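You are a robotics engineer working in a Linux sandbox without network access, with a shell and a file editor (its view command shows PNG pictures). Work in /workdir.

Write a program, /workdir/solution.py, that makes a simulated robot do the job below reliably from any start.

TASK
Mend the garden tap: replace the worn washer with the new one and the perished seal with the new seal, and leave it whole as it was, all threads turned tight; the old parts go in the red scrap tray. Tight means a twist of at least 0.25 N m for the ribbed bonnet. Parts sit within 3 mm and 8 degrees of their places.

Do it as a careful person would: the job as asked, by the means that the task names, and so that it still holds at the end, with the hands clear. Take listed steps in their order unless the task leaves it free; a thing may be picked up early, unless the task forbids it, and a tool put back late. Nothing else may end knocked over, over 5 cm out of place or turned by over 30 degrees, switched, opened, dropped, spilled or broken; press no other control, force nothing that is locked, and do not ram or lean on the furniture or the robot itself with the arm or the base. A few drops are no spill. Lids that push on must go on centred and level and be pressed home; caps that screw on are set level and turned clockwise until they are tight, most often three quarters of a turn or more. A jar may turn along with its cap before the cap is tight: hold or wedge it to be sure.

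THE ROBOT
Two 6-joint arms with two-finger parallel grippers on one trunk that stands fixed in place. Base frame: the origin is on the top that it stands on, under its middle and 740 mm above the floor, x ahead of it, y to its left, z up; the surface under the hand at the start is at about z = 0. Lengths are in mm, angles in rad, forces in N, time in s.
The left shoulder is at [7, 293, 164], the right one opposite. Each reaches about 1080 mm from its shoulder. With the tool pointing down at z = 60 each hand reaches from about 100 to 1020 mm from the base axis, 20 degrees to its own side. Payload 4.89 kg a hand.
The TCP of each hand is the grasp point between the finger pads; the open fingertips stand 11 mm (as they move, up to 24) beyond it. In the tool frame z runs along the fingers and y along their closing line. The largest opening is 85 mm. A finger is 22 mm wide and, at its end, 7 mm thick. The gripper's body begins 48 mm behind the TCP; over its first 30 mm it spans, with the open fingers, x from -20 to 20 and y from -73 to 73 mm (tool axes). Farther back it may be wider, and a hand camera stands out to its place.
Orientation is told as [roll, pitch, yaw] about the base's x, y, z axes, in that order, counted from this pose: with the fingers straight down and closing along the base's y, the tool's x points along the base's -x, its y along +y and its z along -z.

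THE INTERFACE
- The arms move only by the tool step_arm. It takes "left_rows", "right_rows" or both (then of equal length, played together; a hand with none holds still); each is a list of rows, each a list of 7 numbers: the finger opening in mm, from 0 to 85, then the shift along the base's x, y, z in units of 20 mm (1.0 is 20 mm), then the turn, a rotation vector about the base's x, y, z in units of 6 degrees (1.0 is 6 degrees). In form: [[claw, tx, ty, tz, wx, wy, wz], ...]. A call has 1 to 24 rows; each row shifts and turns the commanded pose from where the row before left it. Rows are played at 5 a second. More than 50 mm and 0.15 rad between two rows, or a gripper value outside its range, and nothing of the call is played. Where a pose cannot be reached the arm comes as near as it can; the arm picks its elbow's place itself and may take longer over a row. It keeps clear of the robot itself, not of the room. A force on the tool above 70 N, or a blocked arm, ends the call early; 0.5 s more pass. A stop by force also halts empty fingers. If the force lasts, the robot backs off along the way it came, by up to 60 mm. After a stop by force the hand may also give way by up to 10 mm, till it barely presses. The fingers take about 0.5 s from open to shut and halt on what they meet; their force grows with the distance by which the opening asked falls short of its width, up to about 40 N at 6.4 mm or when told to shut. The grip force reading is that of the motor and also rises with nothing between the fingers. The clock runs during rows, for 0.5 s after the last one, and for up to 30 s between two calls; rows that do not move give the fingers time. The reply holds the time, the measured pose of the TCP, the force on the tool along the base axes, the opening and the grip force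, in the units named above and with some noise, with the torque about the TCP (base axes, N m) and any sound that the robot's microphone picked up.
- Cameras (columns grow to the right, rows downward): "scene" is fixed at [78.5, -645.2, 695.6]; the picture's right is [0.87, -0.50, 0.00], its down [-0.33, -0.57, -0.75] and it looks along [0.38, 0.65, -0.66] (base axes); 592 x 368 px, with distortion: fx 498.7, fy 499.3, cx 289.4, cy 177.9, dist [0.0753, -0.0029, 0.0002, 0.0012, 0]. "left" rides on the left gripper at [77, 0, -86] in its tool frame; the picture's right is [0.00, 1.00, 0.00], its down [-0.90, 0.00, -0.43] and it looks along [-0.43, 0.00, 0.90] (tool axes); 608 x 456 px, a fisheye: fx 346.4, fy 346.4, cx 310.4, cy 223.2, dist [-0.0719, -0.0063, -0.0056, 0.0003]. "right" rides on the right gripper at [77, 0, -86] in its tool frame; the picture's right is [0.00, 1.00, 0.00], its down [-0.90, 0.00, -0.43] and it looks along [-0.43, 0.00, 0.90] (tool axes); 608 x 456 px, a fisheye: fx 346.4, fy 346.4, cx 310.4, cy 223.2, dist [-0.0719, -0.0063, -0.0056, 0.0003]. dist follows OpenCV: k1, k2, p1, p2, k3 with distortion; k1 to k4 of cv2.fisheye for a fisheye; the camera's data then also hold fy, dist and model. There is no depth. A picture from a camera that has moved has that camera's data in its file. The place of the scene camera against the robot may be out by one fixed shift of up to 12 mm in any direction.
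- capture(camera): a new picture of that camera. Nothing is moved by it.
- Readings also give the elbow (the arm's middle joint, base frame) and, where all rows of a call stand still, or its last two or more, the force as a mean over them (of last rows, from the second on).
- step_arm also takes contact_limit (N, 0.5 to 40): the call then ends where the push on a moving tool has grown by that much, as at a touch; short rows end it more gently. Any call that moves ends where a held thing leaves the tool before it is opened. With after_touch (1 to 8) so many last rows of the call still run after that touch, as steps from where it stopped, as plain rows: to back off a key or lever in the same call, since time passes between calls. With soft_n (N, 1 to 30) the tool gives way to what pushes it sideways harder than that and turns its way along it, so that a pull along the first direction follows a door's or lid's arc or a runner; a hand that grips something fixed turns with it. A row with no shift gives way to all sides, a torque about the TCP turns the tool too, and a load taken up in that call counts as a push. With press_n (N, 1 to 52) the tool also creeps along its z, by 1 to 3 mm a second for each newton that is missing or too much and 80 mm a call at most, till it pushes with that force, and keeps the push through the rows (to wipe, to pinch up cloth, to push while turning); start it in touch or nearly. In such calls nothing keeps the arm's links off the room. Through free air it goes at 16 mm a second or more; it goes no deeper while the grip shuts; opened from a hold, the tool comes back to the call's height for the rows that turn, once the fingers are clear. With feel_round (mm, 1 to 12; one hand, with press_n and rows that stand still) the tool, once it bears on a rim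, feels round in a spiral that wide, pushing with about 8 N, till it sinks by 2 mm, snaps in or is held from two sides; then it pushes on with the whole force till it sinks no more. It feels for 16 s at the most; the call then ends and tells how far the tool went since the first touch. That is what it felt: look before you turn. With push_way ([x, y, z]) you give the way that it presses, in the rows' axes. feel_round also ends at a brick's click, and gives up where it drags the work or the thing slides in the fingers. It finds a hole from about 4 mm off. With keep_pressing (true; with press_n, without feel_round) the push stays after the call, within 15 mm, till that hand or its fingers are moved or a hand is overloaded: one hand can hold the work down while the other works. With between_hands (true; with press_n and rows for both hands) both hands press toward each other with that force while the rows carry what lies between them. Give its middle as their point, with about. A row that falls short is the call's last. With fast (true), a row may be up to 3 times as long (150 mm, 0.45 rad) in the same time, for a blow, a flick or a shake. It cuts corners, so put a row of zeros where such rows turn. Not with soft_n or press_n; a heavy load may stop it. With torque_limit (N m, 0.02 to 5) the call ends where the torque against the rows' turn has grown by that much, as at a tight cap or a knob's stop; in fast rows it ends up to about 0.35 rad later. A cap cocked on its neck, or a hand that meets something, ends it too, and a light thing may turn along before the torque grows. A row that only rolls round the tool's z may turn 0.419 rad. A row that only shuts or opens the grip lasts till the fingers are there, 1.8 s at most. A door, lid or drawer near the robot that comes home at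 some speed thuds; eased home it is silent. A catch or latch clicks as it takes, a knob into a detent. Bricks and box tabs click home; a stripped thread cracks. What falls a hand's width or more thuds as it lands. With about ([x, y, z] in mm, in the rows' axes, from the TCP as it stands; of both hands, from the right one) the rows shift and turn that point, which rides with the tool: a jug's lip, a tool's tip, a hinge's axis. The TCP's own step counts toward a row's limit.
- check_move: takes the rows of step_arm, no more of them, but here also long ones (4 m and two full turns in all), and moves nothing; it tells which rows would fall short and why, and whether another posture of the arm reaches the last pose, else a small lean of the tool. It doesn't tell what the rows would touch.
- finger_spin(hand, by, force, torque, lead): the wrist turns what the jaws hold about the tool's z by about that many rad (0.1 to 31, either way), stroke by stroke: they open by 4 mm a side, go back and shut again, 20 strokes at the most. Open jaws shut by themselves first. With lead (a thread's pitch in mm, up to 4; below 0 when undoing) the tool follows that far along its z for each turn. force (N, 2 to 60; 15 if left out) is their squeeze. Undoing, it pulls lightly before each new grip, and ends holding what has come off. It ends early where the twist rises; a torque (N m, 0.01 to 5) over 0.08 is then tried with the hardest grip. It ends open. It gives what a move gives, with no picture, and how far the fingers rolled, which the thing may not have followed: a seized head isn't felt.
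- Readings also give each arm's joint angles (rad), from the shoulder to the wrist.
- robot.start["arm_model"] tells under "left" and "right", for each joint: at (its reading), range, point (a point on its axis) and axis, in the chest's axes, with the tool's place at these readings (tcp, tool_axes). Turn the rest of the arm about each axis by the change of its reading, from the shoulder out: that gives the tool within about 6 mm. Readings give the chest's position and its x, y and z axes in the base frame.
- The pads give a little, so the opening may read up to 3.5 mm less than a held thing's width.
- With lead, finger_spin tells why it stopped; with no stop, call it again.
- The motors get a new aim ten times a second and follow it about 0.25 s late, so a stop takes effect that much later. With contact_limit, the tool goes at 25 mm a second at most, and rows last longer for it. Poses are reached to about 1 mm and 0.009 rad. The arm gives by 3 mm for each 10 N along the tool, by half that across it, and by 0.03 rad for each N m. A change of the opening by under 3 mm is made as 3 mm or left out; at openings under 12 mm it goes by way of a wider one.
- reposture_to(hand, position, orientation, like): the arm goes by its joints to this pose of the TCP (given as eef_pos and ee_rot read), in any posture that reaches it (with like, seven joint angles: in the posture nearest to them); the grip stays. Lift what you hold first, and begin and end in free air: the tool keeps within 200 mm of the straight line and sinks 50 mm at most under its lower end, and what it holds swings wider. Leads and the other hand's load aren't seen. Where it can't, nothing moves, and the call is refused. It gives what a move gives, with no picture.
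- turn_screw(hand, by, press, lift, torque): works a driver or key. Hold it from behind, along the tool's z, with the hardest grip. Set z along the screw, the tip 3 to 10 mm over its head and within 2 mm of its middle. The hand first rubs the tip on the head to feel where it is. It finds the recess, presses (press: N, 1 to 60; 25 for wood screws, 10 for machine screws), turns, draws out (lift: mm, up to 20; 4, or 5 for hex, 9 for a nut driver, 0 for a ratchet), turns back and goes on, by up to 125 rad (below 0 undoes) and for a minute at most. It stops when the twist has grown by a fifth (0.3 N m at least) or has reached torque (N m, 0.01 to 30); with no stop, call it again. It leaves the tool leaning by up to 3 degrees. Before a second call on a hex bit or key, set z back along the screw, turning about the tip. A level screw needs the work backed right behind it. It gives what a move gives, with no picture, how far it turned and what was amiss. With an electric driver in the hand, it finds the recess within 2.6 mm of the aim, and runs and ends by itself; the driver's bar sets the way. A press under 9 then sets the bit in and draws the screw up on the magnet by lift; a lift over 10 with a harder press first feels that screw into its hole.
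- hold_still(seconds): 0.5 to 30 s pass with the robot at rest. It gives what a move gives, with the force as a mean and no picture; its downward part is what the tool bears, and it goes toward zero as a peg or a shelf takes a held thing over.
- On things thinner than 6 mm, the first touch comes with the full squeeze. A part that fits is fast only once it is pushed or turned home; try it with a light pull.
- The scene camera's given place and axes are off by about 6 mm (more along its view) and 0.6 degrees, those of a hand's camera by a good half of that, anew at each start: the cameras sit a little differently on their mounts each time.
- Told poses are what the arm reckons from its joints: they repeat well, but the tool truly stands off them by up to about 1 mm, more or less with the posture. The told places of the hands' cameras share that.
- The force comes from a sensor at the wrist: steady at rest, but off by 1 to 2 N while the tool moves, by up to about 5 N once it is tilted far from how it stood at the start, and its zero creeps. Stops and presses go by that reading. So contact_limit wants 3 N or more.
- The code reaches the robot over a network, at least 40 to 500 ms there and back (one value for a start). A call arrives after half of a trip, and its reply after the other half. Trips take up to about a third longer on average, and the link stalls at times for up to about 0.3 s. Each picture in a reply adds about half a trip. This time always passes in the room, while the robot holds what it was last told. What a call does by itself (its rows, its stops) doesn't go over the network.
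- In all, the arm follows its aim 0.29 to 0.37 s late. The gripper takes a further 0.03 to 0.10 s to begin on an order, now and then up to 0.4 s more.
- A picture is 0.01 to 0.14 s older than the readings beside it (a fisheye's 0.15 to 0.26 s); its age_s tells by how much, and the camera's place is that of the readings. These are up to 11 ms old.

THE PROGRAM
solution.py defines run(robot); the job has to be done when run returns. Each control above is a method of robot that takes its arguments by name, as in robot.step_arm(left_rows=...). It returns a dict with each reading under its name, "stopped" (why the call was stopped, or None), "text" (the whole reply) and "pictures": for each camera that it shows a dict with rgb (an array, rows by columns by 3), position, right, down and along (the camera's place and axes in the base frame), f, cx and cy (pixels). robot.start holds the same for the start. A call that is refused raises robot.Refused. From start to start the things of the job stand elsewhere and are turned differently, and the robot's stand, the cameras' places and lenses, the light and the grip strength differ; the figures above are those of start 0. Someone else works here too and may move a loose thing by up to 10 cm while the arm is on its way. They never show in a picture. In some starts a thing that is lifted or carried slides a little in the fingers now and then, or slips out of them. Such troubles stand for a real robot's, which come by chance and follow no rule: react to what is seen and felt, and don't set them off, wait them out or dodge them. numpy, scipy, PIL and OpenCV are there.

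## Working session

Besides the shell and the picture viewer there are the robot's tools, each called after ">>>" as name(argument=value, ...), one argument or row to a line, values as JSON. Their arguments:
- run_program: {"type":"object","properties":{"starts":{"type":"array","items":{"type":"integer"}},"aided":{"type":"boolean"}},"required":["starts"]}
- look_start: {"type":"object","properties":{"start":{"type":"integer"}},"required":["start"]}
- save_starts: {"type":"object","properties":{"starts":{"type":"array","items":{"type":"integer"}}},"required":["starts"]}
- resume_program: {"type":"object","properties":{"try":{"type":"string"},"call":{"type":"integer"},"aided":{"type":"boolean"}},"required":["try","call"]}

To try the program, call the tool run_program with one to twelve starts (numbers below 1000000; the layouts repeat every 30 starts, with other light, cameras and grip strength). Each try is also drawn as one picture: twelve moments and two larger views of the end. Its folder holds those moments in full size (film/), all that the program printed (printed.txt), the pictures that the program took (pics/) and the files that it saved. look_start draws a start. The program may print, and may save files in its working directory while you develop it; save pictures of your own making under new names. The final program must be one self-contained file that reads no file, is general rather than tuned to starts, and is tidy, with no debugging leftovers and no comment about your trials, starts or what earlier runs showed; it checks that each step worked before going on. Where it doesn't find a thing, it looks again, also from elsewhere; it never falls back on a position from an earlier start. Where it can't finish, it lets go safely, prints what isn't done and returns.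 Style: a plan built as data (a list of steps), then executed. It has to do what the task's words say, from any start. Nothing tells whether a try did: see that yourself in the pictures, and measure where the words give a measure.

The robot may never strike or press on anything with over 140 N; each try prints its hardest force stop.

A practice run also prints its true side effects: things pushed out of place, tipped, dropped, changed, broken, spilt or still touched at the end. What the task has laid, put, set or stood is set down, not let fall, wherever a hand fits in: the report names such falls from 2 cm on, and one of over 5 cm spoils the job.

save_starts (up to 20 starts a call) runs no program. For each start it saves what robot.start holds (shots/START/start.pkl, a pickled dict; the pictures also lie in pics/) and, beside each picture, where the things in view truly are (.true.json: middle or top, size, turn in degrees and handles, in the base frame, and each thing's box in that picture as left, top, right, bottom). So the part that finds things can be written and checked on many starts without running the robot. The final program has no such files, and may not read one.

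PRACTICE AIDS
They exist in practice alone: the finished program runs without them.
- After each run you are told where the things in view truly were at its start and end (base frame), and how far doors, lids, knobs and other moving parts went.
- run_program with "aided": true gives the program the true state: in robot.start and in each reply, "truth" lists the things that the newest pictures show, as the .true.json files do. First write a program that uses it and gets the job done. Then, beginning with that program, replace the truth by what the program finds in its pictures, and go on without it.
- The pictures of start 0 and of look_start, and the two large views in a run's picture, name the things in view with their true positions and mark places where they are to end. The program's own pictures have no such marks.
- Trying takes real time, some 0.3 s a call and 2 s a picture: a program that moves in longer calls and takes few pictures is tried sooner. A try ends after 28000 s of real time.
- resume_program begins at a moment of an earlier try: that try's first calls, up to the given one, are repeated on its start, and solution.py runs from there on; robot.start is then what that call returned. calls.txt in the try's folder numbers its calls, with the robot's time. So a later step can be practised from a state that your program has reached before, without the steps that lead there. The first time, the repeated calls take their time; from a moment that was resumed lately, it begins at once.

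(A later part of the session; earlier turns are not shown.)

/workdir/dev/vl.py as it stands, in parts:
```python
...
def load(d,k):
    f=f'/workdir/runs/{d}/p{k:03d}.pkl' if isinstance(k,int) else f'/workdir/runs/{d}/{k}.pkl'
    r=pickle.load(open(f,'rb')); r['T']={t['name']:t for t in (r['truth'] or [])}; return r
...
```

```bash
cd /workdir && cat src/b_view.py; cat dev/l2.sh dev/lg.sh dev/f.sh dev/ed.py dev/w14.py; ls runs | tail -20
```

```text
# ------------------------------------------------------------------------------------- vision

ROUND = np.array([unit(angle) for angle in np.arange(12) * np.pi / 6])


class View:
    """One picture of the hand's camera, balanced so that the bench is neutral grey.

    fingers, woods and reds are point sets whose convex hulls hold the fingers, the wooden things and the tray."""

    def __init__(self, picture, mount, fingers, woods, reds):
        self.picture, self.fingers, self.woods, self.reds = picture, fingers, woods, reds
        self.lens = (np.array([picture["f"], picture["fy"]]), np.array([picture["cx"], picture["cy"]]))
        self.remount(mount)
        raw = cv2.GaussianBlur(picture["rgb"].astype(np.float32), (0, 0), 0.7)
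        top, low = raw.max(axis=2), raw.min(axis=2)
        plain = (top > 0.5 * np.percentile(top, 80)) & (top - low < 0.3 * top) & (top < 250)
        plain[:len(plain) // 8] = plain[-len(plain) // 3:] = False
        self.rgb = raw / np.median(raw[plain] if plain.any() else raw.reshape(-1, 3), axis=0)
        self.light = self.rgb.max(axis=2)
        self.scale = self.light + 0.15
        red, green, blue = np.moveaxis(self.rgb, 2, 0)
        self.redness = (red - green - 0.8 * np.maximum(green - blue, 0)) / self.scale
        self.masks = {}

    def remount(self, mount):
        """Applies a correction of the camera's mount: a shift and a turn in its own axes."""
        told = np.array([self.picture[key] for key in ("right", "down", "along")], float).T
        self.origin = np.array(self.picture["position"]) + told @ mount[:3]
        self.axes = told @ Rotation.from_rotvec(mount[3:]).as_matrix()

    def bend(self, angle):
        return angle * np.polyval([*self.picture["dist"][::-1], 1.0], angle * angle)

    def project(self, points):
        local = (np.asarray(points, float) - self.origin) @ self.axes
        side = np.maximum(np.hypot(local[..., 0], local[..., 1]), 1e-9)
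        angle = np.arctan2(side, local[..., 2])
        bent = np.where(angle < 1.2, self.bend(angle), angle)
        return local[..., :2] * (bent / side)[..., None] * self.lens[0] + self.lens[1]

    def on_level(self, pixels, z):
        """The points at height z that these pixels show."""
        flat = (np.asarray(pixels, float) - self.lens[1]) / self.lens[0]
        bent = np.maximum(np.linalg.norm(flat, axis=-1, keepdims=True), 1e-9)
        angles = np.linspace(0, 1.2, 400)
        angle = np.interp(bent, self.bend(angles), angles)
        rays = np.concatenate([flat / bent * np.sin(angle), np.cos(angle)], axis=-1) @ self.axes.T
        return self.origin + rays * (z - self.origin[2]) / np.minimum(rays[..., 2:], -1e-3)

    def read(self, image, points):
        pixels = self.project(points)
        return ndimage.map_coordinates(np.float32(image), [pixels[..., 1], pixels[..., 0]], order=0)

    def shows(self, colour, points):
        """Which of the points fall on this colour."""
        return self.read(self.mask(colour), points) > 0

    def shows_bore(self, middle):
        """Whether a level face is much darker at its middle than further out."""
        inner, outer = (np.median(self.read(self.light, middle + radius * ROUND)) for radius in (2, 12))
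        return inner < 0.6 * outer

    def covered(self, pieces):
        return draw(self, pieces, (0, 0, *self.light.shape[::-1])) > 0

    def blobs(self, colour, but=()):
        """The outlines of this colour's patches, without what these pieces cover."""
        mask = self.mask(colour) & ~grow(self.covered(but), 2)
        joined = cv2.morphologyEx(np.uint8(mask), cv2.MORPH_CLOSE, np.ones((3, 3)))
        outlines = cv2.findContours(joined, cv2.RETR_EXTERNAL, cv2.CHAIN_APPROX_NONE)[0]
        return [outline[:, 0] for outline in outlines if len(outline) > 16]

    def mask(self, colour):
        if colour not in self.masks:
            self.masks[colour] = self.classify(colour)
        return self.masks[colour]

    def classify(self, colour):
        """The pixels that are red, blue, green, dark, warm, brass, dull or bare."""
        red, green, blue = np.moveaxis(self.rgb, 2, 0)
        if colour == "red":
            return self.redness > 0.17
        if colour == "blue":
            return (blue - green) / self.scale > 0.13
        if colour == "green":
            return ((green - red) / self.scale > 0.06) & (green > blue)
        if colour == "dark":
            return self.light < 0.4
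        if colour == "bare":
            return self.bare()
        return {"warm": self.warm, "brass": self.brass, "dull": self.dull}[colour](red, green, blue)

    def warm(self, red, green, blue):
        """Wood or brass."""
        around = cv2.medianBlur(np.uint8(np.clip(self.light * 100, 0, 255)), 61) / 100
        glare = (self.light > 1.2 * np.maximum(around, 0.8)) & (red > 1.02 * blue)
        yellow = (red + green) / 2 - blue > 0.2 * self.scale
        return (ndimage.binary_fill_holes(yellow) & (self.light > 1.0) | yellow | glare) & (self.redness < 0.17)

    def brass(self, red, green, blue):
        """Whatever is warm; in front of wood, only what is of a deeper colour than that, or shines."""
        brass, depth = self.mask("warm").copy(), (red - blue) / (red + 0.05)
        for wood in (grow(self.covered([piece]), 3) & brass for piece in self.woods):
            if wood.any():
                deep = depth > np.percentile(depth[wood], 35) + 0.12
                shine = grow(deep, 5) & (green > 1.35 * np.percentile(green[wood & ~deep], 80))
                brass &= ~wood | (cv2.morphologyEx(np.uint8(deep | shine), cv2.MORPH_CLOSE, np.ones((5, 5))) > 0)
        return brass

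    def dull(self, red, green, blue):
        """The grey-brown of perished rubber."""
        warmth = (red - blue) / (self.light + 0.1)
        around = cv2.medianBlur(np.uint8(np.clip(warmth * 200 + 50, 0, 255)), 25) / 200 - 0.25
        thin = (np.abs(warmth - around) > 0.06) & (ndimage.gaussian_gradient_magnitude(warmth, 1.0) < 0.035)
        dull = (warmth > 0.08) & (warmth < 0.29) & (red > green) & (self.light > 0.25)
        dull = dull & thin | ndimage.binary_opening(dull, np.ones((4, 4)))
        on_red = (cv2.medianBlur(np.uint8(self.mask("red")), 41) > 0) & ndimage.binary_fill_holes(self.mask("red"))
        return np.where(on_red, (self.redness < 0.33) & (red > green), dull)

    def bare(self):
        """Wide stretches without colour or edges: the bench itself."""
        plain = self.light - self.rgb.min(axis=2) < 0.2 * self.scale
        edges = ndimage.gaussian_gradient_magnitude(np.log(self.scale), 1.2) > 0.022
        regions, _ = ndimage.label(~grow(edges | ~plain | (self.light < 0.22), 5))
        sizes = np.bincount(regions.ravel())
        return grow((sizes > 0.04 * regions.size)[regions] & (regions > 0), 6)


class Lathe:
    """A turned part, given by its outline: (radius, height over its foot); rests: the tilts it can lie at."""

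    give = 2.2

    def __init__(self, colour, outline, rests=(0.0,)):
        self.colour, self.outline, self.rests = colour, np.array(outline, float), rests
        self.radius, self.height = self.outline.max(axis=0)

    def rise(self, tilt):
        """The height of the foot over what the part rests on."""
        return max(*self.outline @ [np.sin(tilt), -np.cos(tilt)], 0.0)

    def guesses(self, views, spot, floor):
        """Feet and axes of the ways in which the part may rest at a spot."""
        for tilt in self.rests:
            for way in np.arange(12 if 0.1 < tilt < 3.0 else 1) * np.pi / 6:
                axis = tipped(unit(way), tilt)
                yield at(spot - self.height / 2 * axis, floor + self.rise(tilt)), axis

    def pieces(self, foot, axis, eye):
        """Point sets whose convex hulls make up the part."""
        rim = leaning(lean_of(axis)).apply([unit(a) for a in np.arange(32) * np.pi / 16])
        circles = foot + self.outline[:, None, :1] * rim + self.outline[:, None, 1:] * axis
        return np.concatenate([circles[:-1], circles[1:]], axis=1)


class Ring:
    """A round seal; its foot is its centre."""

    middle, cord, radius, height, give, rests = 16.8, 2.2, 19.0, 0.0, 4.2, (0.0,)

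    def __init__(self, colour):
        self.colour = colour

    def rise(self, tilt):
        return self.cord + self.middle * np.sin(tilt)

    def guesses(self, views, spot, floor):
        """For the ring flat, leaning or on edge, the centres near a spot that put most of its cord on its colour."""
        centres = at(spot, 0.0) + np.mgrid[-36:37:2, -36:37:2, floor / 2 + 2:floor / 2 + 21:4.5].reshape(3, -1).T
        for axis in [UP, *(tipped(way, tilt) for way in ROUND[::2] for tilt in (0.45, 1.0)), *ROUND[:6]]:
            spokes = leaning(lean_of(axis)).apply(ROUND)
            hits = sum(weight * view.shows(self.colour, centres[:, None] + radius * spokes).sum(axis=1)
                       for view in views for radius, weight in [(11.0, -0.5), (self.middle, 1.0), (23.0, -0.5)])
            yield centres[np.argmax(hits)], axis

    def pieces(self, foot, axis, eye):
        cord = foot + self.middle * leaning(lean_of(axis)).apply([unit(a) for a in np.arange(25) * np.pi / 12])
        sight = (eye - foot) / np.linalg.norm(eye - foot)
        disc = self.cord * leaning(lean_of(sight)).apply(ROUND)
        circles = cord[:, None] + disc
        return np.concatenate([circles[:-1], circles[1:]], axis=1)


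def draw(view, pieces, box):
    """How much of each pixel in the box the pieces cover."""
    left, top, right, bottom = box
    fine = np.zeros((3 * (bottom - top), 3 * (right - left)), np.uint8)
    for piece in pieces:
        corners = ((view.project(piece) - [left, top]) * 3 + 1) * 16
        cv2.fillConvexPoly(fine, cv2.convexHull(np.int32(np.round(corners))), 255, shift=4)
    return cv2.resize(fine, (right - left, bottom - top), interpolation=cv2.INTER_AREA) / np.float32(255)


def thickest(outline):
    """The pixel that lies deepest inside an outline."""
    inside = cv2.fillPoly(np.zeros(outline.max(axis=0)[::-1] + 2, np.uint8), [outline], 1)
    depth = ndimage.distance_transform_edt(inside)
    return np.unravel_index(np.argmax(depth), depth.shape)[::-1]


def grow(mask, pixels):
    return cv2.dilate(np.uint8(mask), cv2.getStructuringElement(cv2.MORPH_ELLIPSE, (2 * pixels + 1,) * 2)) > 0


class Window:
    """The piece of a view round a shape: its pixels of the shape's colour, and those that tell anything."""

    def __init__(self, view, shape, foot, axis, hidden, margin):
        self.view, self.shape = view, shape
        pixels = view.project(shape.pieces(foot, axis, view.origin)).reshape(-1, 2)
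        low = np.maximum(pixels.min(axis=0) - margin, 0).astype(int)
        high = np.minimum(pixels.max(axis=0) + margin, view.light.shape[::-1]).astype(int)
        self.box, self.usable = (*low, *high), bool(np.all(high - low >= 2 * margin))
        if self.usable:
            inside = np.s_[low[1]:high[1], low[0]:high[0]]
            unknown = grow(view.mask("dark")[inside], 1) | (draw(view, [*view.fingers, *hidden], self.box) > 0)
            self.colour = view.mask(shape.colour)[inside]
            if shape.colour == "brass":
                unknown |= view.mask("red")[inside] & grow(self.colour, 2)
            if shape.colour == "red":
                tray = grow(draw(view, view.reds, self.box) > 0, 3)
                self.colour, unknown = self.colour & ~tray, unknown | tray
            self.known = self.colour | ~unknown

    def cover(self, foot, axis):
        return draw(self.view, self.shape.pieces(foot, axis, self.view.origin), self.box)

    def terms(self, here, nudged, blur):
        """Blurred images: the change with each nudge, the change with a swelling, and the misfit."""
        cover = self.cover(*here)
        foreign = self.colour & ~grow(cover > 0.5, int(3 * blur + 2))
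        weight = self.known & ~grow(foreign, int(3 * blur + 3))
        images = [self.cover(*ahead) - self.cover(*back) for ahead, back in nudged]
        images += [cv2.dilate(cover, cv2.getStructuringElement(cv2.MORPH_ELLIPSE, (3, 3))) - cover, self.colour - cover]
        return np.array([cv2.GaussianBlur(image * weight, (0, 0), blur).ravel() for image in images], float)

    def tally(self, foot, axis):
        inside = self.cover(foot, axis) > 0.5
        band = grow(inside, 7) & ~grow(inside, 3) & self.known
        shown = inside & self.known
        either = shown | grow(inside, 7) & self.colour
        counted = (inside, shown, shown & grow(self.colour, 1), band, band & ~self.colour, shown & self.colour, either)
        return np.array([np.sum(pixels) for pixels in counted])


class Fit:
    """The pose in which a shape covers the pixels of its colour best, in one view or several.

    The shape may move along `shifts` and turn about `tilts`; `hidden` are pieces that may cover it.
    seen: the share of it that can show; score: the share of that which has its colour;
    alone: the share of its surroundings which has not; overlap: how far shape and colour coincide."""

    def __init__(self, views, shape, foot, axis=UP, shifts=LEVEL, tilts=(), hidden=(), blurs=(3.0, 1.2)):
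        self.views, self.shape, self.shifts, self.tilts = views, shape, shifts, tilts
        self.foot, self.axis = np.array(foot, float), np.array(axis, float)
        windows = [Window(view, shape, self.foot, self.axis, hidden, 9 + 4 * blurs[0]) for view in views]
        windows = [window for window in windows if window.usable]
        if windows and len(shifts) + len(tilts):
            for blur in blurs:
                self.descend(windows, blur)
        tallies = [window.tally(self.foot, self.axis) for window in windows]
        inside, shown, coloured, band, clear, both, either = sum(tallies, np.zeros(7))
        self.seen, self.alone, self.overlap = shown / max(inside, 1), clear / max(band, 1), both / max(either, 1)
        self.score = coloured / shown if self.seen > 0.2 else 0.0

    def moved(self, step):
        """Foot and axis after a step, all of whose numbers are in mm."""
        half = self.shape.height / 2
        turn = sum((s * t for s, t in zip(step[len(self.shifts):], self.tilts)), np.zeros(3))
        axis = Rotation.from_rotvec(turn / max(half, self.shape.radius)).apply(self.axis)
        return self.foot + half * (self.axis - axis) + sum(s * d for s, d in zip(step, self.shifts)), axis

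    def descend(self, windows, blur):
        """Gauss-Newton steps; one more unknown takes up the swelling of blurred colour."""
        count = len(self.shifts) + len(self.tilts)
        pixel = np.linalg.norm(self.foot - self.views[0].origin) / self.views[0].lens[0][0]
        for _ in range(12):
            nudged = [(self.moved(nudge), self.moved(-nudge)) for nudge in np.eye(count) * pixel / 2]
            terms = np.hstack([window.terms((self.foot, self.axis), nudged, blur) for window in windows])
            normal = terms[:-1] @ terms[:-1].T
            damping = 3e-4 * np.trace(normal) / count + 0.02
            step = np.linalg.solve(normal + damping * np.eye(count + 1), terms[:-1] @ terms[-1])[:count]
            step *= min(1.0, 3 * blur / max(np.abs(step).max(), 1e-9))
            self.foot, self.axis = self.moved(step * pixel)
            if np.abs(step).max() < 0.04 * blur:
                break

    @property
    def middle(self):
        return self.foot + self.axis * self.shape.height / 2

    @property
    def tilt(self):
        return tilt_of(self.axis)

    @property
    def merit(self):
        return self.score * self.alone


def candidates(view, shape, z):
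    """Fits of the shape, standing at height z, to each patch of its colour and about its size."""
    fits = []
    for outline in view.blobs(shape.colour):
        foot = at(view.on_level(outline.mean(axis=0), z + shape.height / 3), z)
        model = view.project(shape.pieces(foot, UP, view.origin)).reshape(-1, 2)
        areas = [cv2.contourArea(cv2.convexHull(np.float32(points))) for points in (outline, model)]
        if 0.55 * areas[1] < areas[0] < 1.3 * areas[1] + 1.5 * len(outline) and apart(foot, view.origin) < 500:
            fit = Fit([view], shape, foot)
            if fit.score > 0.88 and fit.alone > 0.85 and fit.seen > 0.7:
                fits.append(fit)
    return fits


def agreed(fits, within):
    """The place that most views agree on; printed look-alikes shift from view to view."""
    groups = [[other for other in fits if apart(other.foot, fit.foot) < within] for fit in fits]
    best = max(groups, key=lambda group: sum(fit.merit - 0.6 for fit in group), default=[])
    return np.median([fit.foot for fit in best], axis=0) if len(best) >= 2 else None


def board_heading(views, centre, ends, half_width):
    """The direction of a wooden board that runs between two distances from the centre."""
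    def outline(margin):
        along = np.linspace(ends[0] - margin, ends[1] + margin, 25)
        across = np.linspace(-half_width - margin, half_width + margin, 12)
        return np.array([*product(along, across[[0, -1]]), *product(along[[0, -1]], across)])

    angles, scores = np.radians(np.arange(-180, 180)), 0.0
    frames = np.array([[unit(a), unit(a + np.pi / 2)] for a in angles])
    for view in views:
        for margin in (-5, -3, -1, 1, 3, 5):
            scores = scores - np.sign(margin) * view.shows("warm", centre + outline(margin) @ frames).mean(axis=1)
    return angles[np.argmax(ndimage.gaussian_filter1d(scores, 2, mode="wrap"))]


def tray_in(view):
    """The middle of the red tray and the direction of its long side, if all of it shows."""
    for outline in view.blobs("red"):
        rim = np.float32(view.on_level(outline, TRAY_RIM - 3)[:, :2])
        middle, sides, angle = cv2.minAreaRect(rim)
        if np.allclose(sorted(sides), [92, 132], atol=11) and cv2.contourArea(rim) > 0.85 * np.prod(sides):
            return at(middle, TRAY_FLOOR), np.radians(angle + 90 * (sides[0] < sides[1]))
    return None


def calibrate(fits, mount):
    """The camera's mount and the place of a part that was fitted in several views."""
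    pixels = [fit.views[0].project(fit.middle) for fit in fits]
    z = fits[0].middle[2]

    def misfit(values):
        errors = [values[:3] / 3.0, values[3:6] / 0.006]
        for fit, pixel in zip(fits, pixels):
            fit.views[0].remount(values[:6])
            errors.append((fit.views[0].project(at(values[6:], z)) - pixel) / 0.4)
        return np.concatenate(errors)

    guess = np.concatenate([mount, np.median([fit.foot[:2] for fit in fits], axis=0)])
    best = least_squares(misfit, guess, x_scale=[1, 1, 1, 0.003, 0.003, 0.003, 1, 1], loss="soft_l1", f_scale=2.0).x
    misfit(best)
    return best[:6], at(best[6:], 0.0)
#!/bin/bash
# l2.sh run from to keep... : compact log lines
r=$1; a=$2; b=$3; shift 3
sed -n ${a},${b}p /workdir/runs/$r/log.txt | grep -v "check\|^> choose\|^< over\|^> recog\|^< study\|^< search\|^< locate\|^> search\|^> grasp\|^< sight\|^> sight" | /workdir/dev/f.sh "$@" | sed -e "s/stopped in row \([0-9]*\) (right hand): the force on the tool changed by as much as was asked; the commanded pose now /TOUCH \1/" -e "s/'contact_limit'/cl/" -e 's/, /,/g' | cut -c1-150
#!/bin/bash
# lg.sh run from-pattern lines : compact log
awk -v p="$2" -v n="$3" 'f==0 && $0~p {f=1} f==1 && n-->0' /workdir/runs/$1/log.txt | grep -v -e "check every row is in reach" -e "^> choose" -e "^> inspect" -e "^> free_spot" -e "^< over " | sed -e "s/stopped in row \([0-9]*\) (right hand): the force on the tool changed by as much as was asked; the commanded pose now /TOUCH \1/" -e "s/'contact_limit'/cl/" -e 's/, /,/g' -e 's/\[0\.0[0-9]*,-\?0\.0[0-9]*,/[~,/; s/\[-0\.0[0-9]*,-\?0\.0[0-9]*,/[~,/' | cut -c1-${4:-200}
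#!/bin/bash
# keep only the named things of the PIC lines
python3 -c "
import sys,re
keep=sys.argv[1:]
for l in sys.stdin:
    if ' PIC ' in l:
        w=l.split(); l='  '+' '.join(w[:3]+[x for x in w[3:] if any(x.startswith(k) for k in keep)])+'\n'
    sys.stdout.write(l)" "$@"
def edit(p, pairs):
    p='/workdir/src/'+p; s=open(p).read()
    for a,b in pairs:
        assert s.count(a)==1,(s.count(a),a)
        s=s.replace(a,b)
    open(p,'w').write(s)
exec(open('/workdir/dev/w10.py').read())
KEY = {'old seal': 'perished seal', 'handwheel': 'blue handwheel', 'bonnet': 'ribbed bonnet', 'spindle': 'brass spindle'}
_fi=Fit.__init__
def _f2(s,*a,**k): _fi(s,*a,**k); Fit.last=s
Fit.__init__=_f2
def one(a):
    d,name,(spot,ks,call,line)=a; key=KEY.get(name,name)
    job=job_of(d,call); vs=[view_of(job,d,k) for k in ks]; t=next((v.T[key] for v in vs if key in v.T),None); t0=time.time()
    # the other parts as they truly were
    for n,p in job.parts.items():
        if n!=name and p.place=='hand': p.place='lost'
    part=job.parts[name]; part.place='lost'; Fit.last=None
    ok=job.recognise(vs,part,spot); f=Fit.last
    c=np.array(t["centre"]) if t else np.array([spot[0],spot[1],18.])
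    good=ok and np.linalg.norm(ok.middle-c)<6
    if not ok and apart(spot,c)>45 and (not f or f.overlap<MINOV): return None
    tag='GOOD' if good else 'FALSE' if ok else 'miss' if apart(spot,c)<=45 else 'none'
    if not f: return f'{tag} {d[-3:]} {name} {ks} off {apart(spot,c):.0f} nothing z {c[2]:.0f} tilt {t and t["tilt"]}'
    return f"{tag} {d[-3:]} {name} {ks[0]} off {apart(spot,c):3.0f} sc {f.score:.2f} al {f.alone:.2f} seen {f.seen:.2f} ov {f.overlap:.2f} err {f.middle-c} z {c[2]:.0f} tilt {np.degrees(f.tilt):.0f}/{t and t['tilt']} {time.time()-t0:.0f}s"
MINOV=0.35
from multiprocessing import Pool
J=[]
for a in sys.argv[1:]:
    name,pat,n=a.split(':'); name=name.replace('.',' ')
    for d in sorted(glob.glob('/workdir/runs/'+pat)):
        d=os.path.basename(d); J+=[(d,name,s) for s in studies(d,name)[:int(n)]]
cv2.setNumThreads(1)
with Pool(2) as p: print('\n'.join(filter(None,p.map(one,J,chunksize=1))))
072_start399
072_start401
072_start407
072_start419
073_start393
074_start393
075_start390
076_start401
077_start420
077_start422
077_start425
077_start427
077_start430
077_start433
077_start436
077_start438
077_start441
077_start444
077_start447
077_start449
```

```bash
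cd /workdir && cat runs/077_start441/printed.txt | head -20; grep -n "DROP\|<!\|> turn_up\|> put_aside\|   AT" runs/077_start441/log.txt | head -40
```

```text
put in the new washer: the new washer slipped out of the fingers
put the spindle back: the spindle slipped out of the fingers
screw the bonnet on tight: the bonnet slipped out of the fingers
screw the bonnet on tight: operands could not be broadcast together with shapes (1,0) (127,3) 
screw the bonnet on tight: operands could not be broadcast together with shapes (1,0) (127,3) 
screw the bonnet on tight: operands could not be broadcast together with shapes (1,0) (127,3) 
screw the bonnet on tight: operands could not be broadcast together with shapes (1,0) (127,3) 
screw the bonnet on tight: operands could not be broadcast together with shapes (1,0) (127,3) 
Not done: screw the bonnet on tight; press the handwheel on; take the hand clear
46:> put_aside [] 
100:> put_aside [] 
126:> put_aside [] 
168:   AT new seal bench [ 263.48 -102.28   22.95] tilt 2 way -154 [sc 1.00 al 1.00 seen 1.00 ov 0.75]
209:   AT worn washer bench [ 264.64 -102.46   38.5 ] tilt 0 way 0 [sc 0.99 al 1.00 seen 1.00 ov 0.92]
236:   AT worn washer tray [240.28 329.44  20.5 ] tilt 0 way 0 [sc 0.95 al 1.00 seen 1.00 ov 0.84]
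290:   AT old seal tray [240.73 271.62   6.2 ] tilt 0 way 0 [sc 1.00 al 1.00 seen 1.00 ov 0.87]
311:   AT new seal bench [ 260.54 -103.98   23.83] tilt 6 way -148 [sc 1.00 al 1.00 seen 1.00 ov 0.77]
352:   AT new seal tap [219.79  51.25 100.02] tilt 28 way 56 [sc 0.99 al 1.00 seen 0.86 ov 0.84]
364:   AT new washer bench [ 248.31 -236.86   16.5 ] tilt 0 way 0 [sc 1.00 al 1.00 seen 1.00 ov 0.90]
374:DROP new washer [217.4, 49.9, 178.7]
377:<! offer Trouble('the new washer slipped out of the fingers') 
378:<! drop_in Trouble('the new washer slipped out of the fingers') 
409:   AT new washer lost [218.71  50.   104.5 ] tilt 0 way 0 [sc 1.00 al 1.00 seen 1.00 ov 0.90]
426:   AT new washer bench [  80.34 -196.45    7.34] tilt 102 way -103 [sc 1.00 al 1.00 seen 0.69 ov 0.91]
429:> turn_up ['new washer'] 
444:> put_aside [] 
474:   AT new washer bench [318.48   2.93   7.34] tilt 102 way -86 [sc 0.99 al 1.00 seen 0.71 ov 0.90]
477:> turn_up ['new washer'] 
491:> put_aside [] 
523:   AT new washer bench [324.96 199.68  16.5 ] tilt 0 way 0 [sc 1.00 al 1.00 seen 1.00 ov 0.92]
534:   AT new washer bench [325.34 199.62  16.5 ] tilt 0 way 0 [sc 1.00 al 1.00 seen 1.00 ov 0.93]
560:   AT new seal tap [219.37  50.88  99.84] tilt 26 way 53 [sc 1.00 al 1.00 seen 0.84 ov 0.84]
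578:   AT new seal tap [219.58  50.49  99.75] tilt 24 way 58 [sc 0.99 al 1.00 seen 0.86 ov 0.83]
597:   AT new seal tap [218.77  50.1   90.29] tilt 3 way -80 [sc 0.99 al 1.00 seen 0.65 ov 0.82]
611:   AT spindle bench [137.12 -52.23  30.25] tilt 0 way 0 [sc 0.98 al 1.00 seen 1.00 ov 0.89]
620:DROP spindle [164.3, -18.4, 202.7]
623:<! offer Trouble('the spindle slipped out of the fingers') 
624:<! drop_in Trouble('the spindle slipped out of the fingers') 
642:   AT spindle lost [164.24 -18.56  30.25] tilt 0 way 0 [sc 0.98 al 1.00 seen 1.00 ov 0.89]
660:   AT spindle bench [169.36 -88.62   8.67] tilt 95 way -64 [sc 0.98 al 0.99 seen 1.00 ov 0.88]
663:> turn_up ['spindle'] 
678:> put_aside [] 
712:   AT spindle bench [ 153.52 -102.17    8.67] tilt 95 way 90 [sc 0.97 al 0.99 seen 1.00 ov 0.86]
715:> turn_up ['spindle'] 
727:> put_aside [] 
761:   AT spindle bench [ 152.62 -132.36   30.25] tilt 0 way 0 [sc 0.97 al 1.00 seen 1.00 ov 0.88]
772:   AT spindle bench [ 152.65 -132.54   30.25] tilt 0 way 0 [sc 0.97 al 1.00 seen 1.00 ov 0.89]
800:   AT bonnet bench [312.36 116.23  18.5 ] tilt 0 way 0 [sc 1.00 al 1.00 seen 0.99 ov 0.94]
811:DROP bonnet [287.3, 97.9, 206.1]
```

```bash
cd /workdir && cat runs/077_start436/printed.txt | head -20; grep -n "other arm" runs/077_start436/log.txt | cut -c1-260 | head -12; grep -l "other arm" runs/0[67]*/log.txt
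```

```text
lift out the spindle: the spindle slipped out of the fingers
put the worn washer in the scrap tray: the arm did not get there
put the perished seal in the scrap tray: the arm did not get there
put the perished seal in the scrap tray: the old seal slipped out of the fingers
put the perished seal in the scrap tray: the old seal is not to be seen
put the perished seal in the scrap tray: the old seal is not to be seen
put the perished seal in the scrap tray: the old seal is not to be seen
CUT: too many calls
248:  #148 check right hand would fall short: row 4, 5 (row 4: the arm would meet the other arm; short by 122.0 mm and 0.0 rad; no clear posture reaches the last pose 
249:  #149 check right hand would fall short: row 4, 5 (row 4: the arm would meet the other arm; short by 124.0 mm and 0.0 rad; no clear posture reaches the last pose 
250:  #150 check right hand would fall short: row 4, 5 (row 4: the arm would meet the other arm; short by 80.0 mm and 0.0 rad; no clear posture reaches the last pose f
251:  #151 check right hand would fall short: row 4, 5 (row 4: the arm would meet the other arm; short by 124.0 mm and 0.0 rad; no clear posture reaches the last pose 
252:  #152 check right hand would fall short: row 4, 5 (row 4: the arm would meet the other arm; short by 59.0 mm and 0.0 rad; another posture of the arm reaches the l
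253:  #153 check right hand would fall short: row 4, 5 (row 4: the arm would meet the other arm; short by 105.0 mm and 0.0 rad; no clear posture reaches the last pose 
254:  #154 check right hand would fall short: row 4, 5 (row 4: the arm would meet the other arm; short by 86.0 mm and 0.0 rad; another posture of the arm reaches the l
255:  #155 check right hand would fall short: row 4, 5 (row 4: the arm would meet the other arm; short by 69.0 mm and 0.0 rad; no clear posture reaches the last pose f
256:  #156 check right hand would fall short: row 4, 5 (row 4: the arm would meet the other arm; short by 91.0 mm and 0.0 rad; another posture of the arm reaches the l
272:  #168 step3 t249 [190.0, 230.1, 78.4] [0.0, 0.004, -1.306] F [0.3, -1.1, -0.2] Tz -0.01 w 23.7  ['right hand out of reach, approached as far as the arm can: row 1 (row 1: the arm would meet the other arm; sho']
276:  #169 step2 t250 [189.9, 230.0, 79.5] [0.0, 0.004, -1.306] F [0.0, -0.8, -0.2] Tz 0.0 w 23.7  ['right hand out of reach, approached as far as the arm can: row 1 (row 1: the arm would meet the other arm; sho']
279:  #170 step2 t251 [189.9, 230.0, 79.5] [0.0, 0.004, -1.306] F [0.2, -0.9, -0.2] Tz 0.0 w 23.7  ['right hand out of reach, approached as far as the arm can: row 1 (row 1: the arm would meet the other arm; sho']
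runs/060_start221/log.txt
runs/060_start224/log.txt
runs/062_start241/log.txt
runs/062_start256/log.txt
runs/062_start258/log.txt
runs/063_start278/log.txt
runs/063_start279/log.txt
runs/063_start284/log.txt
runs/063_start291/log.txt
runs/063_start298/log.txt
runs/066_start309/log.txt
runs/069_start334/log.txt
runs/069_start336/log.txt
runs/069_start337/log.txt
runs/069_start346/log.txt
runs/069_start351/log.txt
runs/072_start393/log.txt
runs/072_start399/log.txt
runs/072_start401/log.txt
runs/075_start390/log.txt
runs/077_start420/log.txt
runs/077_start427/log.txt
runs/077_start430/log.txt
runs/077_start436/log.txt
runs/077_start438/log.txt
runs/077_start441/log.txt
runs/077_start444/log.txt
runs/077_start449/log.txt
```

```bash
cd /workdir && sed -n 1,12p runs/077_start436/log.txt | cut -c1-220; sed -n 240,300p runs/077_start436/log.txt | cut -c1-230; grep -c "other arm" runs/0[67]*/log.txt | grep -v ":0"; grep "other arm" runs/0[67]*/log.txt | grep -v check | cut -c1-100; cat runs/077_start436/calls.txt | sed -n 146,172p | cut -c1-300
```

```text
> stow_left_arm [] 
  #1 step2 t1 [457.1, 126.7, 480.4] [-0.002, 0.0, 0.0] F [0.3, 0.0, -0.8] Tz -0.01 w 85.2  
  #2 step5 t3 [499.9, 300.2, 600.1] [-0.004, 0.0, 0.0] F [0.1, -0.2, -0.1] Tz -0.01 w 85.2  
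  #3 step10 t6 [530.2, 289.3, 780.2] [0.01, -1.398, -0.007] F [-0.7, -1.1, -3.5] Tz 0.33 w 85.2  
STATE after stow_left_arm call 3
> survey [] 
  #4 check every row is in reach
  #5 step7 t8 [329.3, -190.3, 330.5] [0.0, 0.0, 0.0] F [1.0, -0.5, 0.4] Tz 0.01 w 85.2  
  #6 PIC 1 newwash[284,-44,16] newseal[240,-174,21] bonnet[168,-50,110] handwhe[168,-50,152] perseal[168,-50,90] block[240,-174,11]
  #7 check every row is in reach
  #8 step5 t10 [190.0, -170.2, 329.7] [0.0, 0.0, 0.0] F [0.4, -0.3, 0.4] Tz -0.01 w 85.2  
  #9 PIC 2 newwash[284,-44,16] newseal[240,-174,21] bonnet[168,-50,110] handwhe[168,-50,152] perseal[168,-50,90] block[240,-174,11]
  #146 step8 t231 [242.6, -173.8, 66.9] [-0.002, 0.004, 0.002] F [0.3, -0.7, -0.7] Tz 0.0 w 24.0 {'contact_limit': 4.0} 
> grasp ['worn washer'] 
  #147 step2 t232 [242.5, -173.9, 66.8] [0.007, 0.002, 0.002] F [0.2, -1.0, -0.6] Tz 0.0 w 7.5  
< grasp True
< pick_up True
> put_in_tray [30.0] 
> over [[190.14, 230.31, 4.0]] 
> choose  
  #148 check right hand would fall short: row 4, 5 (row 4: the arm would meet the other arm; short by 122.0 mm and 0.0 rad; no clear posture reaches the last pose 
  #149 check right hand would fall short: row 4, 5 (row 4: the arm would meet the other arm; short by 124.0 mm and 0.0 rad; no clear posture reaches the last pose 
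  #150 check right hand would fall short: row 4, 5 (row 4: the arm would meet the other arm; short by 80.0 mm and 0.0 rad; no clear posture reaches the last pose f
  #151 check right hand would fall short: row 4, 5 (row 4: the arm would meet the other arm; short by 124.0 mm and 0.0 rad; no clear posture reaches the last pose 
  #152 check right hand would fall short: row 4, 5 (row 4: the arm would meet the other arm; short by 59.0 mm and 0.0 rad; another posture of the arm reaches the l
  #153 check right hand would fall short: row 4, 5 (row 4: the arm would meet the other arm; short by 105.0 mm and 0.0 rad; no clear posture reaches the last pose 
  #154 check right hand would fall short: row 4, 5 (row 4: the arm would meet the other arm; short by 86.0 mm and 0.0 rad; another posture of the arm reaches the l
  #155 check right hand would fall short: row 4, 5 (row 4: the arm would meet the other arm; short by 69.0 mm and 0.0 rad; no clear posture reaches the last pose f
  #156 check right hand would fall short: row 4, 5 (row 4: the arm would meet the other arm; short by 91.0 mm and 0.0 rad; another posture of the arm reaches the l
  #157 check every row is in reach
< choose [190.12, 230.39, 48.8, -1.31, 0.0, 0.0]
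  #158 step14 t236 [189.9, 230.2, 178.1] [0.002, 0.002, -1.311] F [0.3, -0.5, 0.3] Tz -0.01 w 7.5  
< over [190.12, 230.39, 48.8, -1.31, 0.0, 0.0]
  #159 PIC 18 newwash[284,-44,16] newseal[244,-175,22]/9 spindle[292,120,30] bonnet[331,-115,19] handwhe[263,40,11] worwash[189,230,149] perseal[168,-50,90] tray[188,200,11] lid[578,430,153] block[240,-174,11]
  #160 step1 t238 [189.9, 230.1, 179.1] [0.004, 0.004, -1.311] F [0.3, -0.9, -0.2] Tz -0.02 w 7.5  
  #161 check every row is in reach
  #162 step11 t240 [190.0, 200.2, 329.7] [0.0, -0.002, -0.005] F [0.0, -1.2, -0.1] Tz -0.02 w 7.5  
  #163 PIC 19 newwash[284,-44,16] newseal[244,-175,22]/9 spindle[292,120,30] bonnet[331,-115,19] handwhe[263,40,11] worwash[189,200,299] perseal[168,-50,90] tray[188,200,11]
> set_down [[190.12, 230.39, 48.8, -1.31, 0.0, 0.0], 'tray'] 
  #164 step13 t244 [190.3, 230.6, 71.2] [0.0, 0.004, -1.306] F [0.2, -0.8, 0.0] Tz -0.01 w 7.5  
  #165 step12 t246 [190.0, 230.1, 50.9] [0.0, 0.004, -1.306] F [0.7, -0.2, 0.9] Tz -0.01 w 7.5 {'contact_limit': 3.0} ['stopped in row 7 (right hand): the force on the tool changed by as much as was asked; the commanded pose now l
> release ['tray'] 
  #166 step2 t247 [190.0, 230.1, 50.9] [0.0, 0.004, -1.306] F [0.5, -0.4, 0.8] Tz -0.01 w 23.7  
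  #167 step2 t248 [190.1, 230.3, 71.3] [0.0, 0.004, -1.306] F [0.8, -0.7, -0.1] Tz 0.0 w 23.7  
  #168 step3 t249 [190.0, 230.1, 78.4] [0.0, 0.004, -1.306] F [0.3, -1.1, -0.2] Tz -0.01 w 23.7  ['right hand out of reach, approached as far as the arm can: row 1 (row 1: the arm would meet the other arm; sho']
<! put_in_tray Trouble('the arm did not get there') 
<! scrap_worn_washer Trouble('the arm did not get there') 
> recover [] 
  #169 step2 t250 [189.9, 230.0, 79.5] [0.0, 0.004, -1.306] F [0.0, -0.8, -0.2] Tz 0.0 w 23.7  ['right hand out of reach, approached as far as the arm can: row 1 (row 1: the arm would meet the other arm; sho']
<! recover Trouble('the arm did not get there') 
> let_go [] 
  #170 step2 t251 [189.9, 230.0, 79.5] [0.0, 0.004, -1.306] F [0.2, -0.9, -0.2] Tz 0.0 w 23.7  ['right hand out of reach, approached as far as the arm can: row 1 (row 1: the arm would meet the other arm; sho']
<! let_go Trouble('the arm did not get there') 
> scrap_worn_washer [] 
STATE after scrap_worn_washer call 170
> scrap_old_seal [] 
> raise_old_seal [] 
> press_seal [-1.57] 
  #171 step11 t253 [189.9, 230.0, 79.4] [0.0, 0.004, -1.306] F [0.5, -0.9, -0.1] Tz -0.01 w 30.9  ['right hand out of reach, approached as far as the arm can: row 1 (row 1: the arm would meet the other arm; sho']
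<! press_seal Trouble('the arm did not get there') 
<! raise_old_seal Trouble('the arm did not get there') 
<! scrap_old_seal Trouble('the arm did not get there') 
> recover [] 
  #172 step2 t254 [189.8, 230.5, 156.5] [0.0, 0.004, -1.306] F [0.5, -0.3, 0.5] Tz -0.04 w 30.9  
> scrap_old_seal [] 
> raise_old_seal [] 
> press_seal [-1.57] 
  #173 step9 t256 [169.0, -49.7, 130.6] [0.002, -0.003, -1.576] F [0.1, 0.2, -0.2] Tz -0.02 w 30.9  
  #174 step15 t260 [169.0, -49.6, 115.3] [0.002, -0.003, -1.576] F [0.0, -0.6, 1.1] Tz -0.02 w 30.9 {'contact_limit': 8.0} ['stopped in row 15 (right hand): the force on the tool changed by as much as was asked; the commanded pose
< press_seal 115.3
  #175 step2 t261 [169.1, -50.1, 119.5] [-0.007, -0.002, -1.567] F [0.2, -0.7, -0.7] Tz 0.01 w 45.6  
  #176 step2 t262 [168.9, -50.6, 110.2] [-0.007, -0.002, -1.567] F [0.6, -1.2, 0.6] Tz 0.0 w 45.6  
  #177 step2 t263 [169.2, -49.8, 110.5] [0.002, -0.004, -1.567] F [0.4, -1.1, 0.1] Tz 0.0 w 45.6  
runs/060_start221/log.txt:5
runs/060_start224/log.txt:4
runs/062_start241/log.txt:1
runs/062_start256/log.txt:23
runs/062_start258/log.txt:1
runs/063_start278/log.txt:13
runs/063_start279/log.txt:18
runs/063_start284/log.txt:6
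runs/063_start291/log.txt:4
runs/063_start298/log.txt:1
runs/066_start309/log.txt:12
runs/069_start334/log.txt:3
runs/069_start336/log.txt:3
runs/069_start337/log.txt:7
runs/069_start346/log.txt:11
runs/069_start351/log.txt:8
runs/072_start393/log.txt:4
runs/072_start399/log.txt:18
runs/072_start401/log.txt:4
runs/075_start390/log.txt:4
runs/077_start420/log.txt:17
runs/077_start427/log.txt:12
runs/077_start430/log.txt:11
runs/077_start436/log.txt:37
runs/077_start438/log.txt:1
runs/077_start441/log.txt:13
runs/077_start444/log.txt:7
runs/077_start449/log.txt:15
runs/077_start436/log.txt:  #168 step3 t249 [190.0, 230.1, 78.4] [0.0, 0.004, -1.306] F [0.3, -1.1, 
runs/077_start436/log.txt:  #169 step2 t250 [189.9, 230.0, 79.5] [0.0, 0.004, -1.306] F [0.0, -0.8, 
runs/077_start436/log.txt:  #170 step2 t251 [189.9, 230.0, 79.5] [0.0, 0.004, -1.306] F [0.2, -0.9, 
runs/077_start436/log.txt:  #171 step11 t253 [189.9, 230.0, 79.4] [0.0, 0.004, -1.306] F [0.5, -0.9,
146 231.1 s step_arm
147 232.4 s step_arm
148 232.4 s check_move
149 232.5 s check_move
150 232.5 s check_move
151 232.6 s check_move
152 232.6 s check_move
153 232.7 s check_move
154 232.7 s check_move
155 232.8 s check_move
156 232.8 s check_move
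157 232.9 s check_move
158 236.5 s step_arm
159 236.5 s capture
160 237.5 s step_arm
161 237.6 s check_move
162 240.5 s step_arm
163 240.5 s capture
164 243.9 s step_arm
165 245.8 s step_arm
166 247.2 s step_arm
167 248.3 s step_arm
168 249.2 s step_arm
169 250.1 s step_arm
170 251.0 s step_arm
171 252.6 s step_arm
172 253.7 s step_arm
```

```bash
cd /workdir && ls dev; python - <<'E'
import pickle,numpy as np
np.set_printoptions(suppress=True,precision=2,linewidth=200)
s=pickle.load(open('shots/0/start.pkl','rb'))
for k,v in s['arm_model'].items():
    print(k); 
    if isinstance(v,dict):
        for a,b in v.items(): print('  ',a,np.array(b).tolist())
E
```

```text
base.py
crop.py
e1.py
e10.py
e11.py
e12.py
e13.py
e14.py
e15.py
e16.py
e2.py
e3.py
e4.py
e5.py
e6.py
e7.py
e8.py
e9.py
ed.py
f.sh
l2.sh
lay.py
lg.sh
m1.py
m10.py
m11.py
m12.py
m13.py
m14.py
m15.py
m2.py
m3.py
m4.py
m5.py
m6.py
m7.py
m8.py
m9.py
mont.py
mount0.npy
mounts.pkl
pm.py
t1.py
t2.py
t3.py
t4.py
t5.py
t6.py
t7.py
t8.py
t9.py
vl.py
w1.py
w10.py
w11.py
w12.py
w13.py
w14.py
w15.py
w16.py
w17.py
w18.py
w19.py
w2.py
w3.py
w4.py
w5.py
w6.py
w7.py
w8.py
w9.py
left
   at [0.39444, 0.00349, 0.00017, 1.46416, 1.46835, 1.57167, 0.39462]
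   range [[-2.96706, 2.96706], [-1.65806, 1.95477], [0.0, 0.0], [0.03491, 2.86234], [-1.15192, 4.76475], [-2.96706, 2.96706], [-3.05433, 3.05433]]
   point [[60.0, 420.0, 0.0], [7.0, 292.6, 0.0], [7.0, 292.6, 0.0], [58.7, 413.0, 425.0], [418.7, 263.1, 465.4], [369.9, 145.9, 465.4], [462.3, 107.5, 365.4]]
   axis [[0.0, 0.0, -1.0], [0.3842, 0.9232, 0.0], [0.0, 0.0, 0.0], [0.3842, 0.9232, 0.0], [-0.3842, -0.9232, 0.0], [0.9232, -0.3842, 0.0007], [-0.0009, -0.0005, 1.0]]
   slides [False, False, False, False, False, False, False]
   tcp [462.4, 107.6, 223.4]
   tool_axes [[-1.0, -0.0003, -0.0009], [-0.0003, 1.0, 0.0005], [0.0009, 0.0005, -1.0]]
right
   at [0.08308, -0.07592, 0.0, 1.50151, 1.42628, 1.57097, 0.08325]
   range [[-2.96706, 2.96706], [-1.65806, 1.95477], [0.0, 0.0], [0.03491, 2.86234], [-1.15192, 4.76475], [-2.96706, 2.96706], [-3.05433, 3.05433]]
   point [[60.0, -420.0, 0.0], [48.5, -282.5, 0.0], [48.5, -282.5, 0.0], [27.3, -415.7, 423.8], [413.8, -383.5, 480.5], [403.3, -256.9, 480.5], [503.0, -248.6, 380.6]]
   axis [[0.0, 0.0, 1.0], [-0.083, 0.9965, 0.0], [0.0, 0.0, 0.0], [-0.083, 0.9965, 0.0], [0.083, -0.9965, 0.0], [-0.9965, -0.083, -0.0005], [0.0005, -0.0001, -1.0]]
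   slides [False, False, False, False, False, False, False]
   tcp [503.1, -248.6, 238.5]
   tool_axes [[-1.0, 0.0, -0.0005], [0.0, 1.0, -0.0001], [0.0005, -0.0001, -1.0]]
```

```bash
cd /workdir && for f in $(grep -l "slipped" runs/*/printed.txt); do d=$(dirname $f); if ! grep -q DROP $d/log.txt 2>/dev/null; then echo "$(basename $d): $(grep slipped $f | sed -e 's/: the / /; s/ slipped out of the fingers//' | tr '\n' ';' | cut -c1-150) => $(tail -1 $f | cut -c1-30)"; fi; done | tail -60
```

```text
045_start34: put the perished seal in the scrap tray old seal; => Not done: put the perished sea
046_start103: put the perished seal in the scrap tray old seal; => Not done: put the perished sea
046_start109: put the perished seal in the scrap tray old seal; => Not done: put the perished sea
046_start111: put the perished seal in the scrap tray old seal; => The tap is mended.
046_start113: lift out the spindle spindle; => Not done: put the spindle back
046_start119: unscrew the bonnet bonnet; => Not done: unscrew the bonnet; 
046_start126: put the perished seal in the scrap tray old seal; => Not done: put the perished sea
046_start128: put the perished seal in the scrap tray old seal; => Not done: put the perished sea
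056_start153: screw the bonnet on tight bonnet;screw the bonnet on tight bonnet; => The tap is mended.
056_start170: hang the new seal on the neck new seal; => The tap is mended.
056_start171: unscrew the bonnet bonnet;unscrew the bonnet bonnet; => The tap is mended.
056_start178: screw the bonnet on tight bonnet; => The tap is mended.
066_start305: lift out the spindle spindle;put the spindle back spindle;screw the bonnet on tight bonnet; => The tap is mended.
069_start334: unscrew the bonnet bonnet; => The tap is mended.
069_start337: lift out the spindle spindle;lift out the spindle spindle;put the spindle back spindle; => The tap is mended.
069_start342: screw the bonnet on tight bonnet; => The tap is mended.
069_start346: put in the new washer new washer;put in the new washer new washer; => The tap is mended.
069_start351: unscrew the bonnet bonnet;screw the bonnet on tight bonnet; => The tap is mended.
070_start356: unscrew the bonnet bonnet; => The tap is mended.
070_start357: unscrew the bonnet bonnet;lift out the spindle spindle; => The tap is mended.
070_start371: press the handwheel on handwheel;press the handwheel on handwheel; => The tap is mended.
```

```bash
cd /workdir && cat dev/lay.py; python dev/lay.py 2>&1 | head -34 | cut -c1-200
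```

```text
import json,glob
L={}
for s in range(30):
    T={}
    for f in sorted(glob.glob(f'/workdir/shots/{s}/pics/*.true.json')):
        for t in json.load(open(f))['things']: T[t['name']]=t
    L[s]=T
if __name__=='__main__':
    for s,T in L.items():
        g=lambda n:(tuple(int(v) for v in T[n]['centre'][:2]),int(T[n]['yaw'])) if n in T else None
        print(s,'tap',g('blue handwheel'),'wa',g('new washer'),'blk',g('single bobbin block'),'tray',g('red scrap tray'),'leaf',g('garden tap leaflet'))
0 tap ((268, -50), -90) wa ((427, -39), 81) blk ((307, -209), -127) tray ((288, 200), -90) leaf ((560, -97), -92)
1 tap ((268, -100), -90) wa ((309, -267), 117) blk ((431, -147), -117) tray None leaf ((636, -38), -95)
2 tap ((268, -50), -90) wa ((378, -118), -77) blk None tray ((288, 200), -90) leaf ((527, -91), -96)
3 tap ((218, -100), -90) wa ((141, -212), 104) blk None tray None leaf ((513, -85), -94)
4 tap ((268, -50), -90) wa ((242, -179), -129) blk ((355, -220), -68) tray None leaf ((596, 81), -82)
5 tap ((268, -100), -90) wa ((347, -120), 162) blk None tray None leaf ((566, -129), -107)
6 tap ((218, 0), -90) wa ((254, -135), -52) blk None tray ((238, 250), -90) leaf ((427, 108), -93)
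7 tap ((218, -50), -90) wa ((237, -224), 35) blk ((349, -84), -97) tray ((238, 200), -90) leaf ((534, 54), -95)
8 tap ((268, 0), -90) wa ((48, -92), -116) blk None tray ((288, 250), -90) leaf ((534, -80), -103)
9 tap ((168, -50), -90) wa ((235, -278), -43) blk None tray None leaf ((386, -188), -93)
10 tap ((268, -50), -90) wa ((179, -56), 91) blk ((282, -223), -98) tray ((288, 200), -90) leaf ((524, -55), -86)
11 tap ((218, -50), -90) wa ((53, -80), -63) blk ((382, -150), -93) tray None leaf ((579, -71), -96)
12 tap ((268, 0), -90) wa ((359, -17), -109) blk ((387, -167), -63) tray None leaf ((598, 31), -94)
13 tap ((268, -50), -90) wa ((353, -29), 37) blk None tray ((288, 200), -90) leaf ((504, -183), -93)
14 tap ((268, 0), -90) wa ((472, -76), 128) blk ((305, -138), -90) tray None leaf ((611, -72), -87)
15 tap ((268, -150), -90) wa ((186, -113), 81) blk ((338, -335), -106) tray ((288, 100), -90) leaf ((578, -227), -77)
16 tap ((168, -50), -90) wa ((284, -44), 87) blk None tray None leaf ((503, -80), -83)
17 tap ((218, -50), -90) wa ((94, -210), -29) blk None tray None leaf ((502, -177), -96)
18 tap ((268, 0), -90) wa ((108, -96), -71) blk ((357, -189), -102) tray None leaf ((544, 98), -88)
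19 tap ((268, -150), -90) wa ((369, -114), -168) blk None tray None leaf ((556, -256), -99)
20 tap ((268, -50), -90) wa ((369, -137), 108) blk None tray None leaf ((615, -89), -84)
21 tap ((218, 50), -90) wa ((247, -236), -34) blk ((262, -102), -108) tray None leaf ((487, 31), -97)
22 tap ((268, -150), -90) wa ((170, -126), -101) blk ((381, -221), -103) tray ((288, 100), -90) leaf ((552, -155), -90)
23 tap ((268, 50), -90) wa ((136, -169), 34) blk ((307, -70), -68) tray None leaf ((552, 52), -108)
24 tap ((218, -100), -90) wa ((216, -247), -41) blk None tray None leaf ((493, 18), -98)
25 tap ((268, -50), -90) wa ((178, -83), 116) blk ((222, -191), -123) tray None leaf ((608, -48), -102)
26 tap ((218, -100), -90) wa ((318, 2), -125) blk None tray None leaf ((548, -19), -97)
27 tap ((268, -50), -90) wa ((356, -76), -112) blk ((309, -214), -123) tray None leaf ((574, 0), -85)
28 tap ((268, -50), -90) wa ((184, -303), -76) blk ((442, -105), -52) tray ((288, 200), -90) leaf ((619, -91), -91)
29 tap ((218, -150), -90) wa ((397, -203), 33) blk ((238, -329), -128) tray ((311, -141), 85) leaf ((578, -84), -82)
```

```bash
cd /workdir && ls runs/077_start436 runs/077_start436/film | head -40 | tr '\n' ' '; ls runs/077_start436/*.png
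```

```text
runs/077_start436: calls.txt film film.png log.txt p001.pkl p002.pkl p003.pkl p004.pkl p005.pkl p006.pkl p007.pkl p008.pkl p009.pkl p010.pkl p011.pkl p012.pkl p013.pkl p014.pkl p015.pkl p016.pkl p017.pkl p018.pkl p019.pkl p020.pkl p021.pkl p022.pkl p023.pkl p024.pkl p025.pkl p026.pkl p027.pkl p028.pkl p029.pkl p030.pkl p031.pkl p032.pkl p033.pkl p034.pkl p035.pkl runs/077_start436/film.png
```

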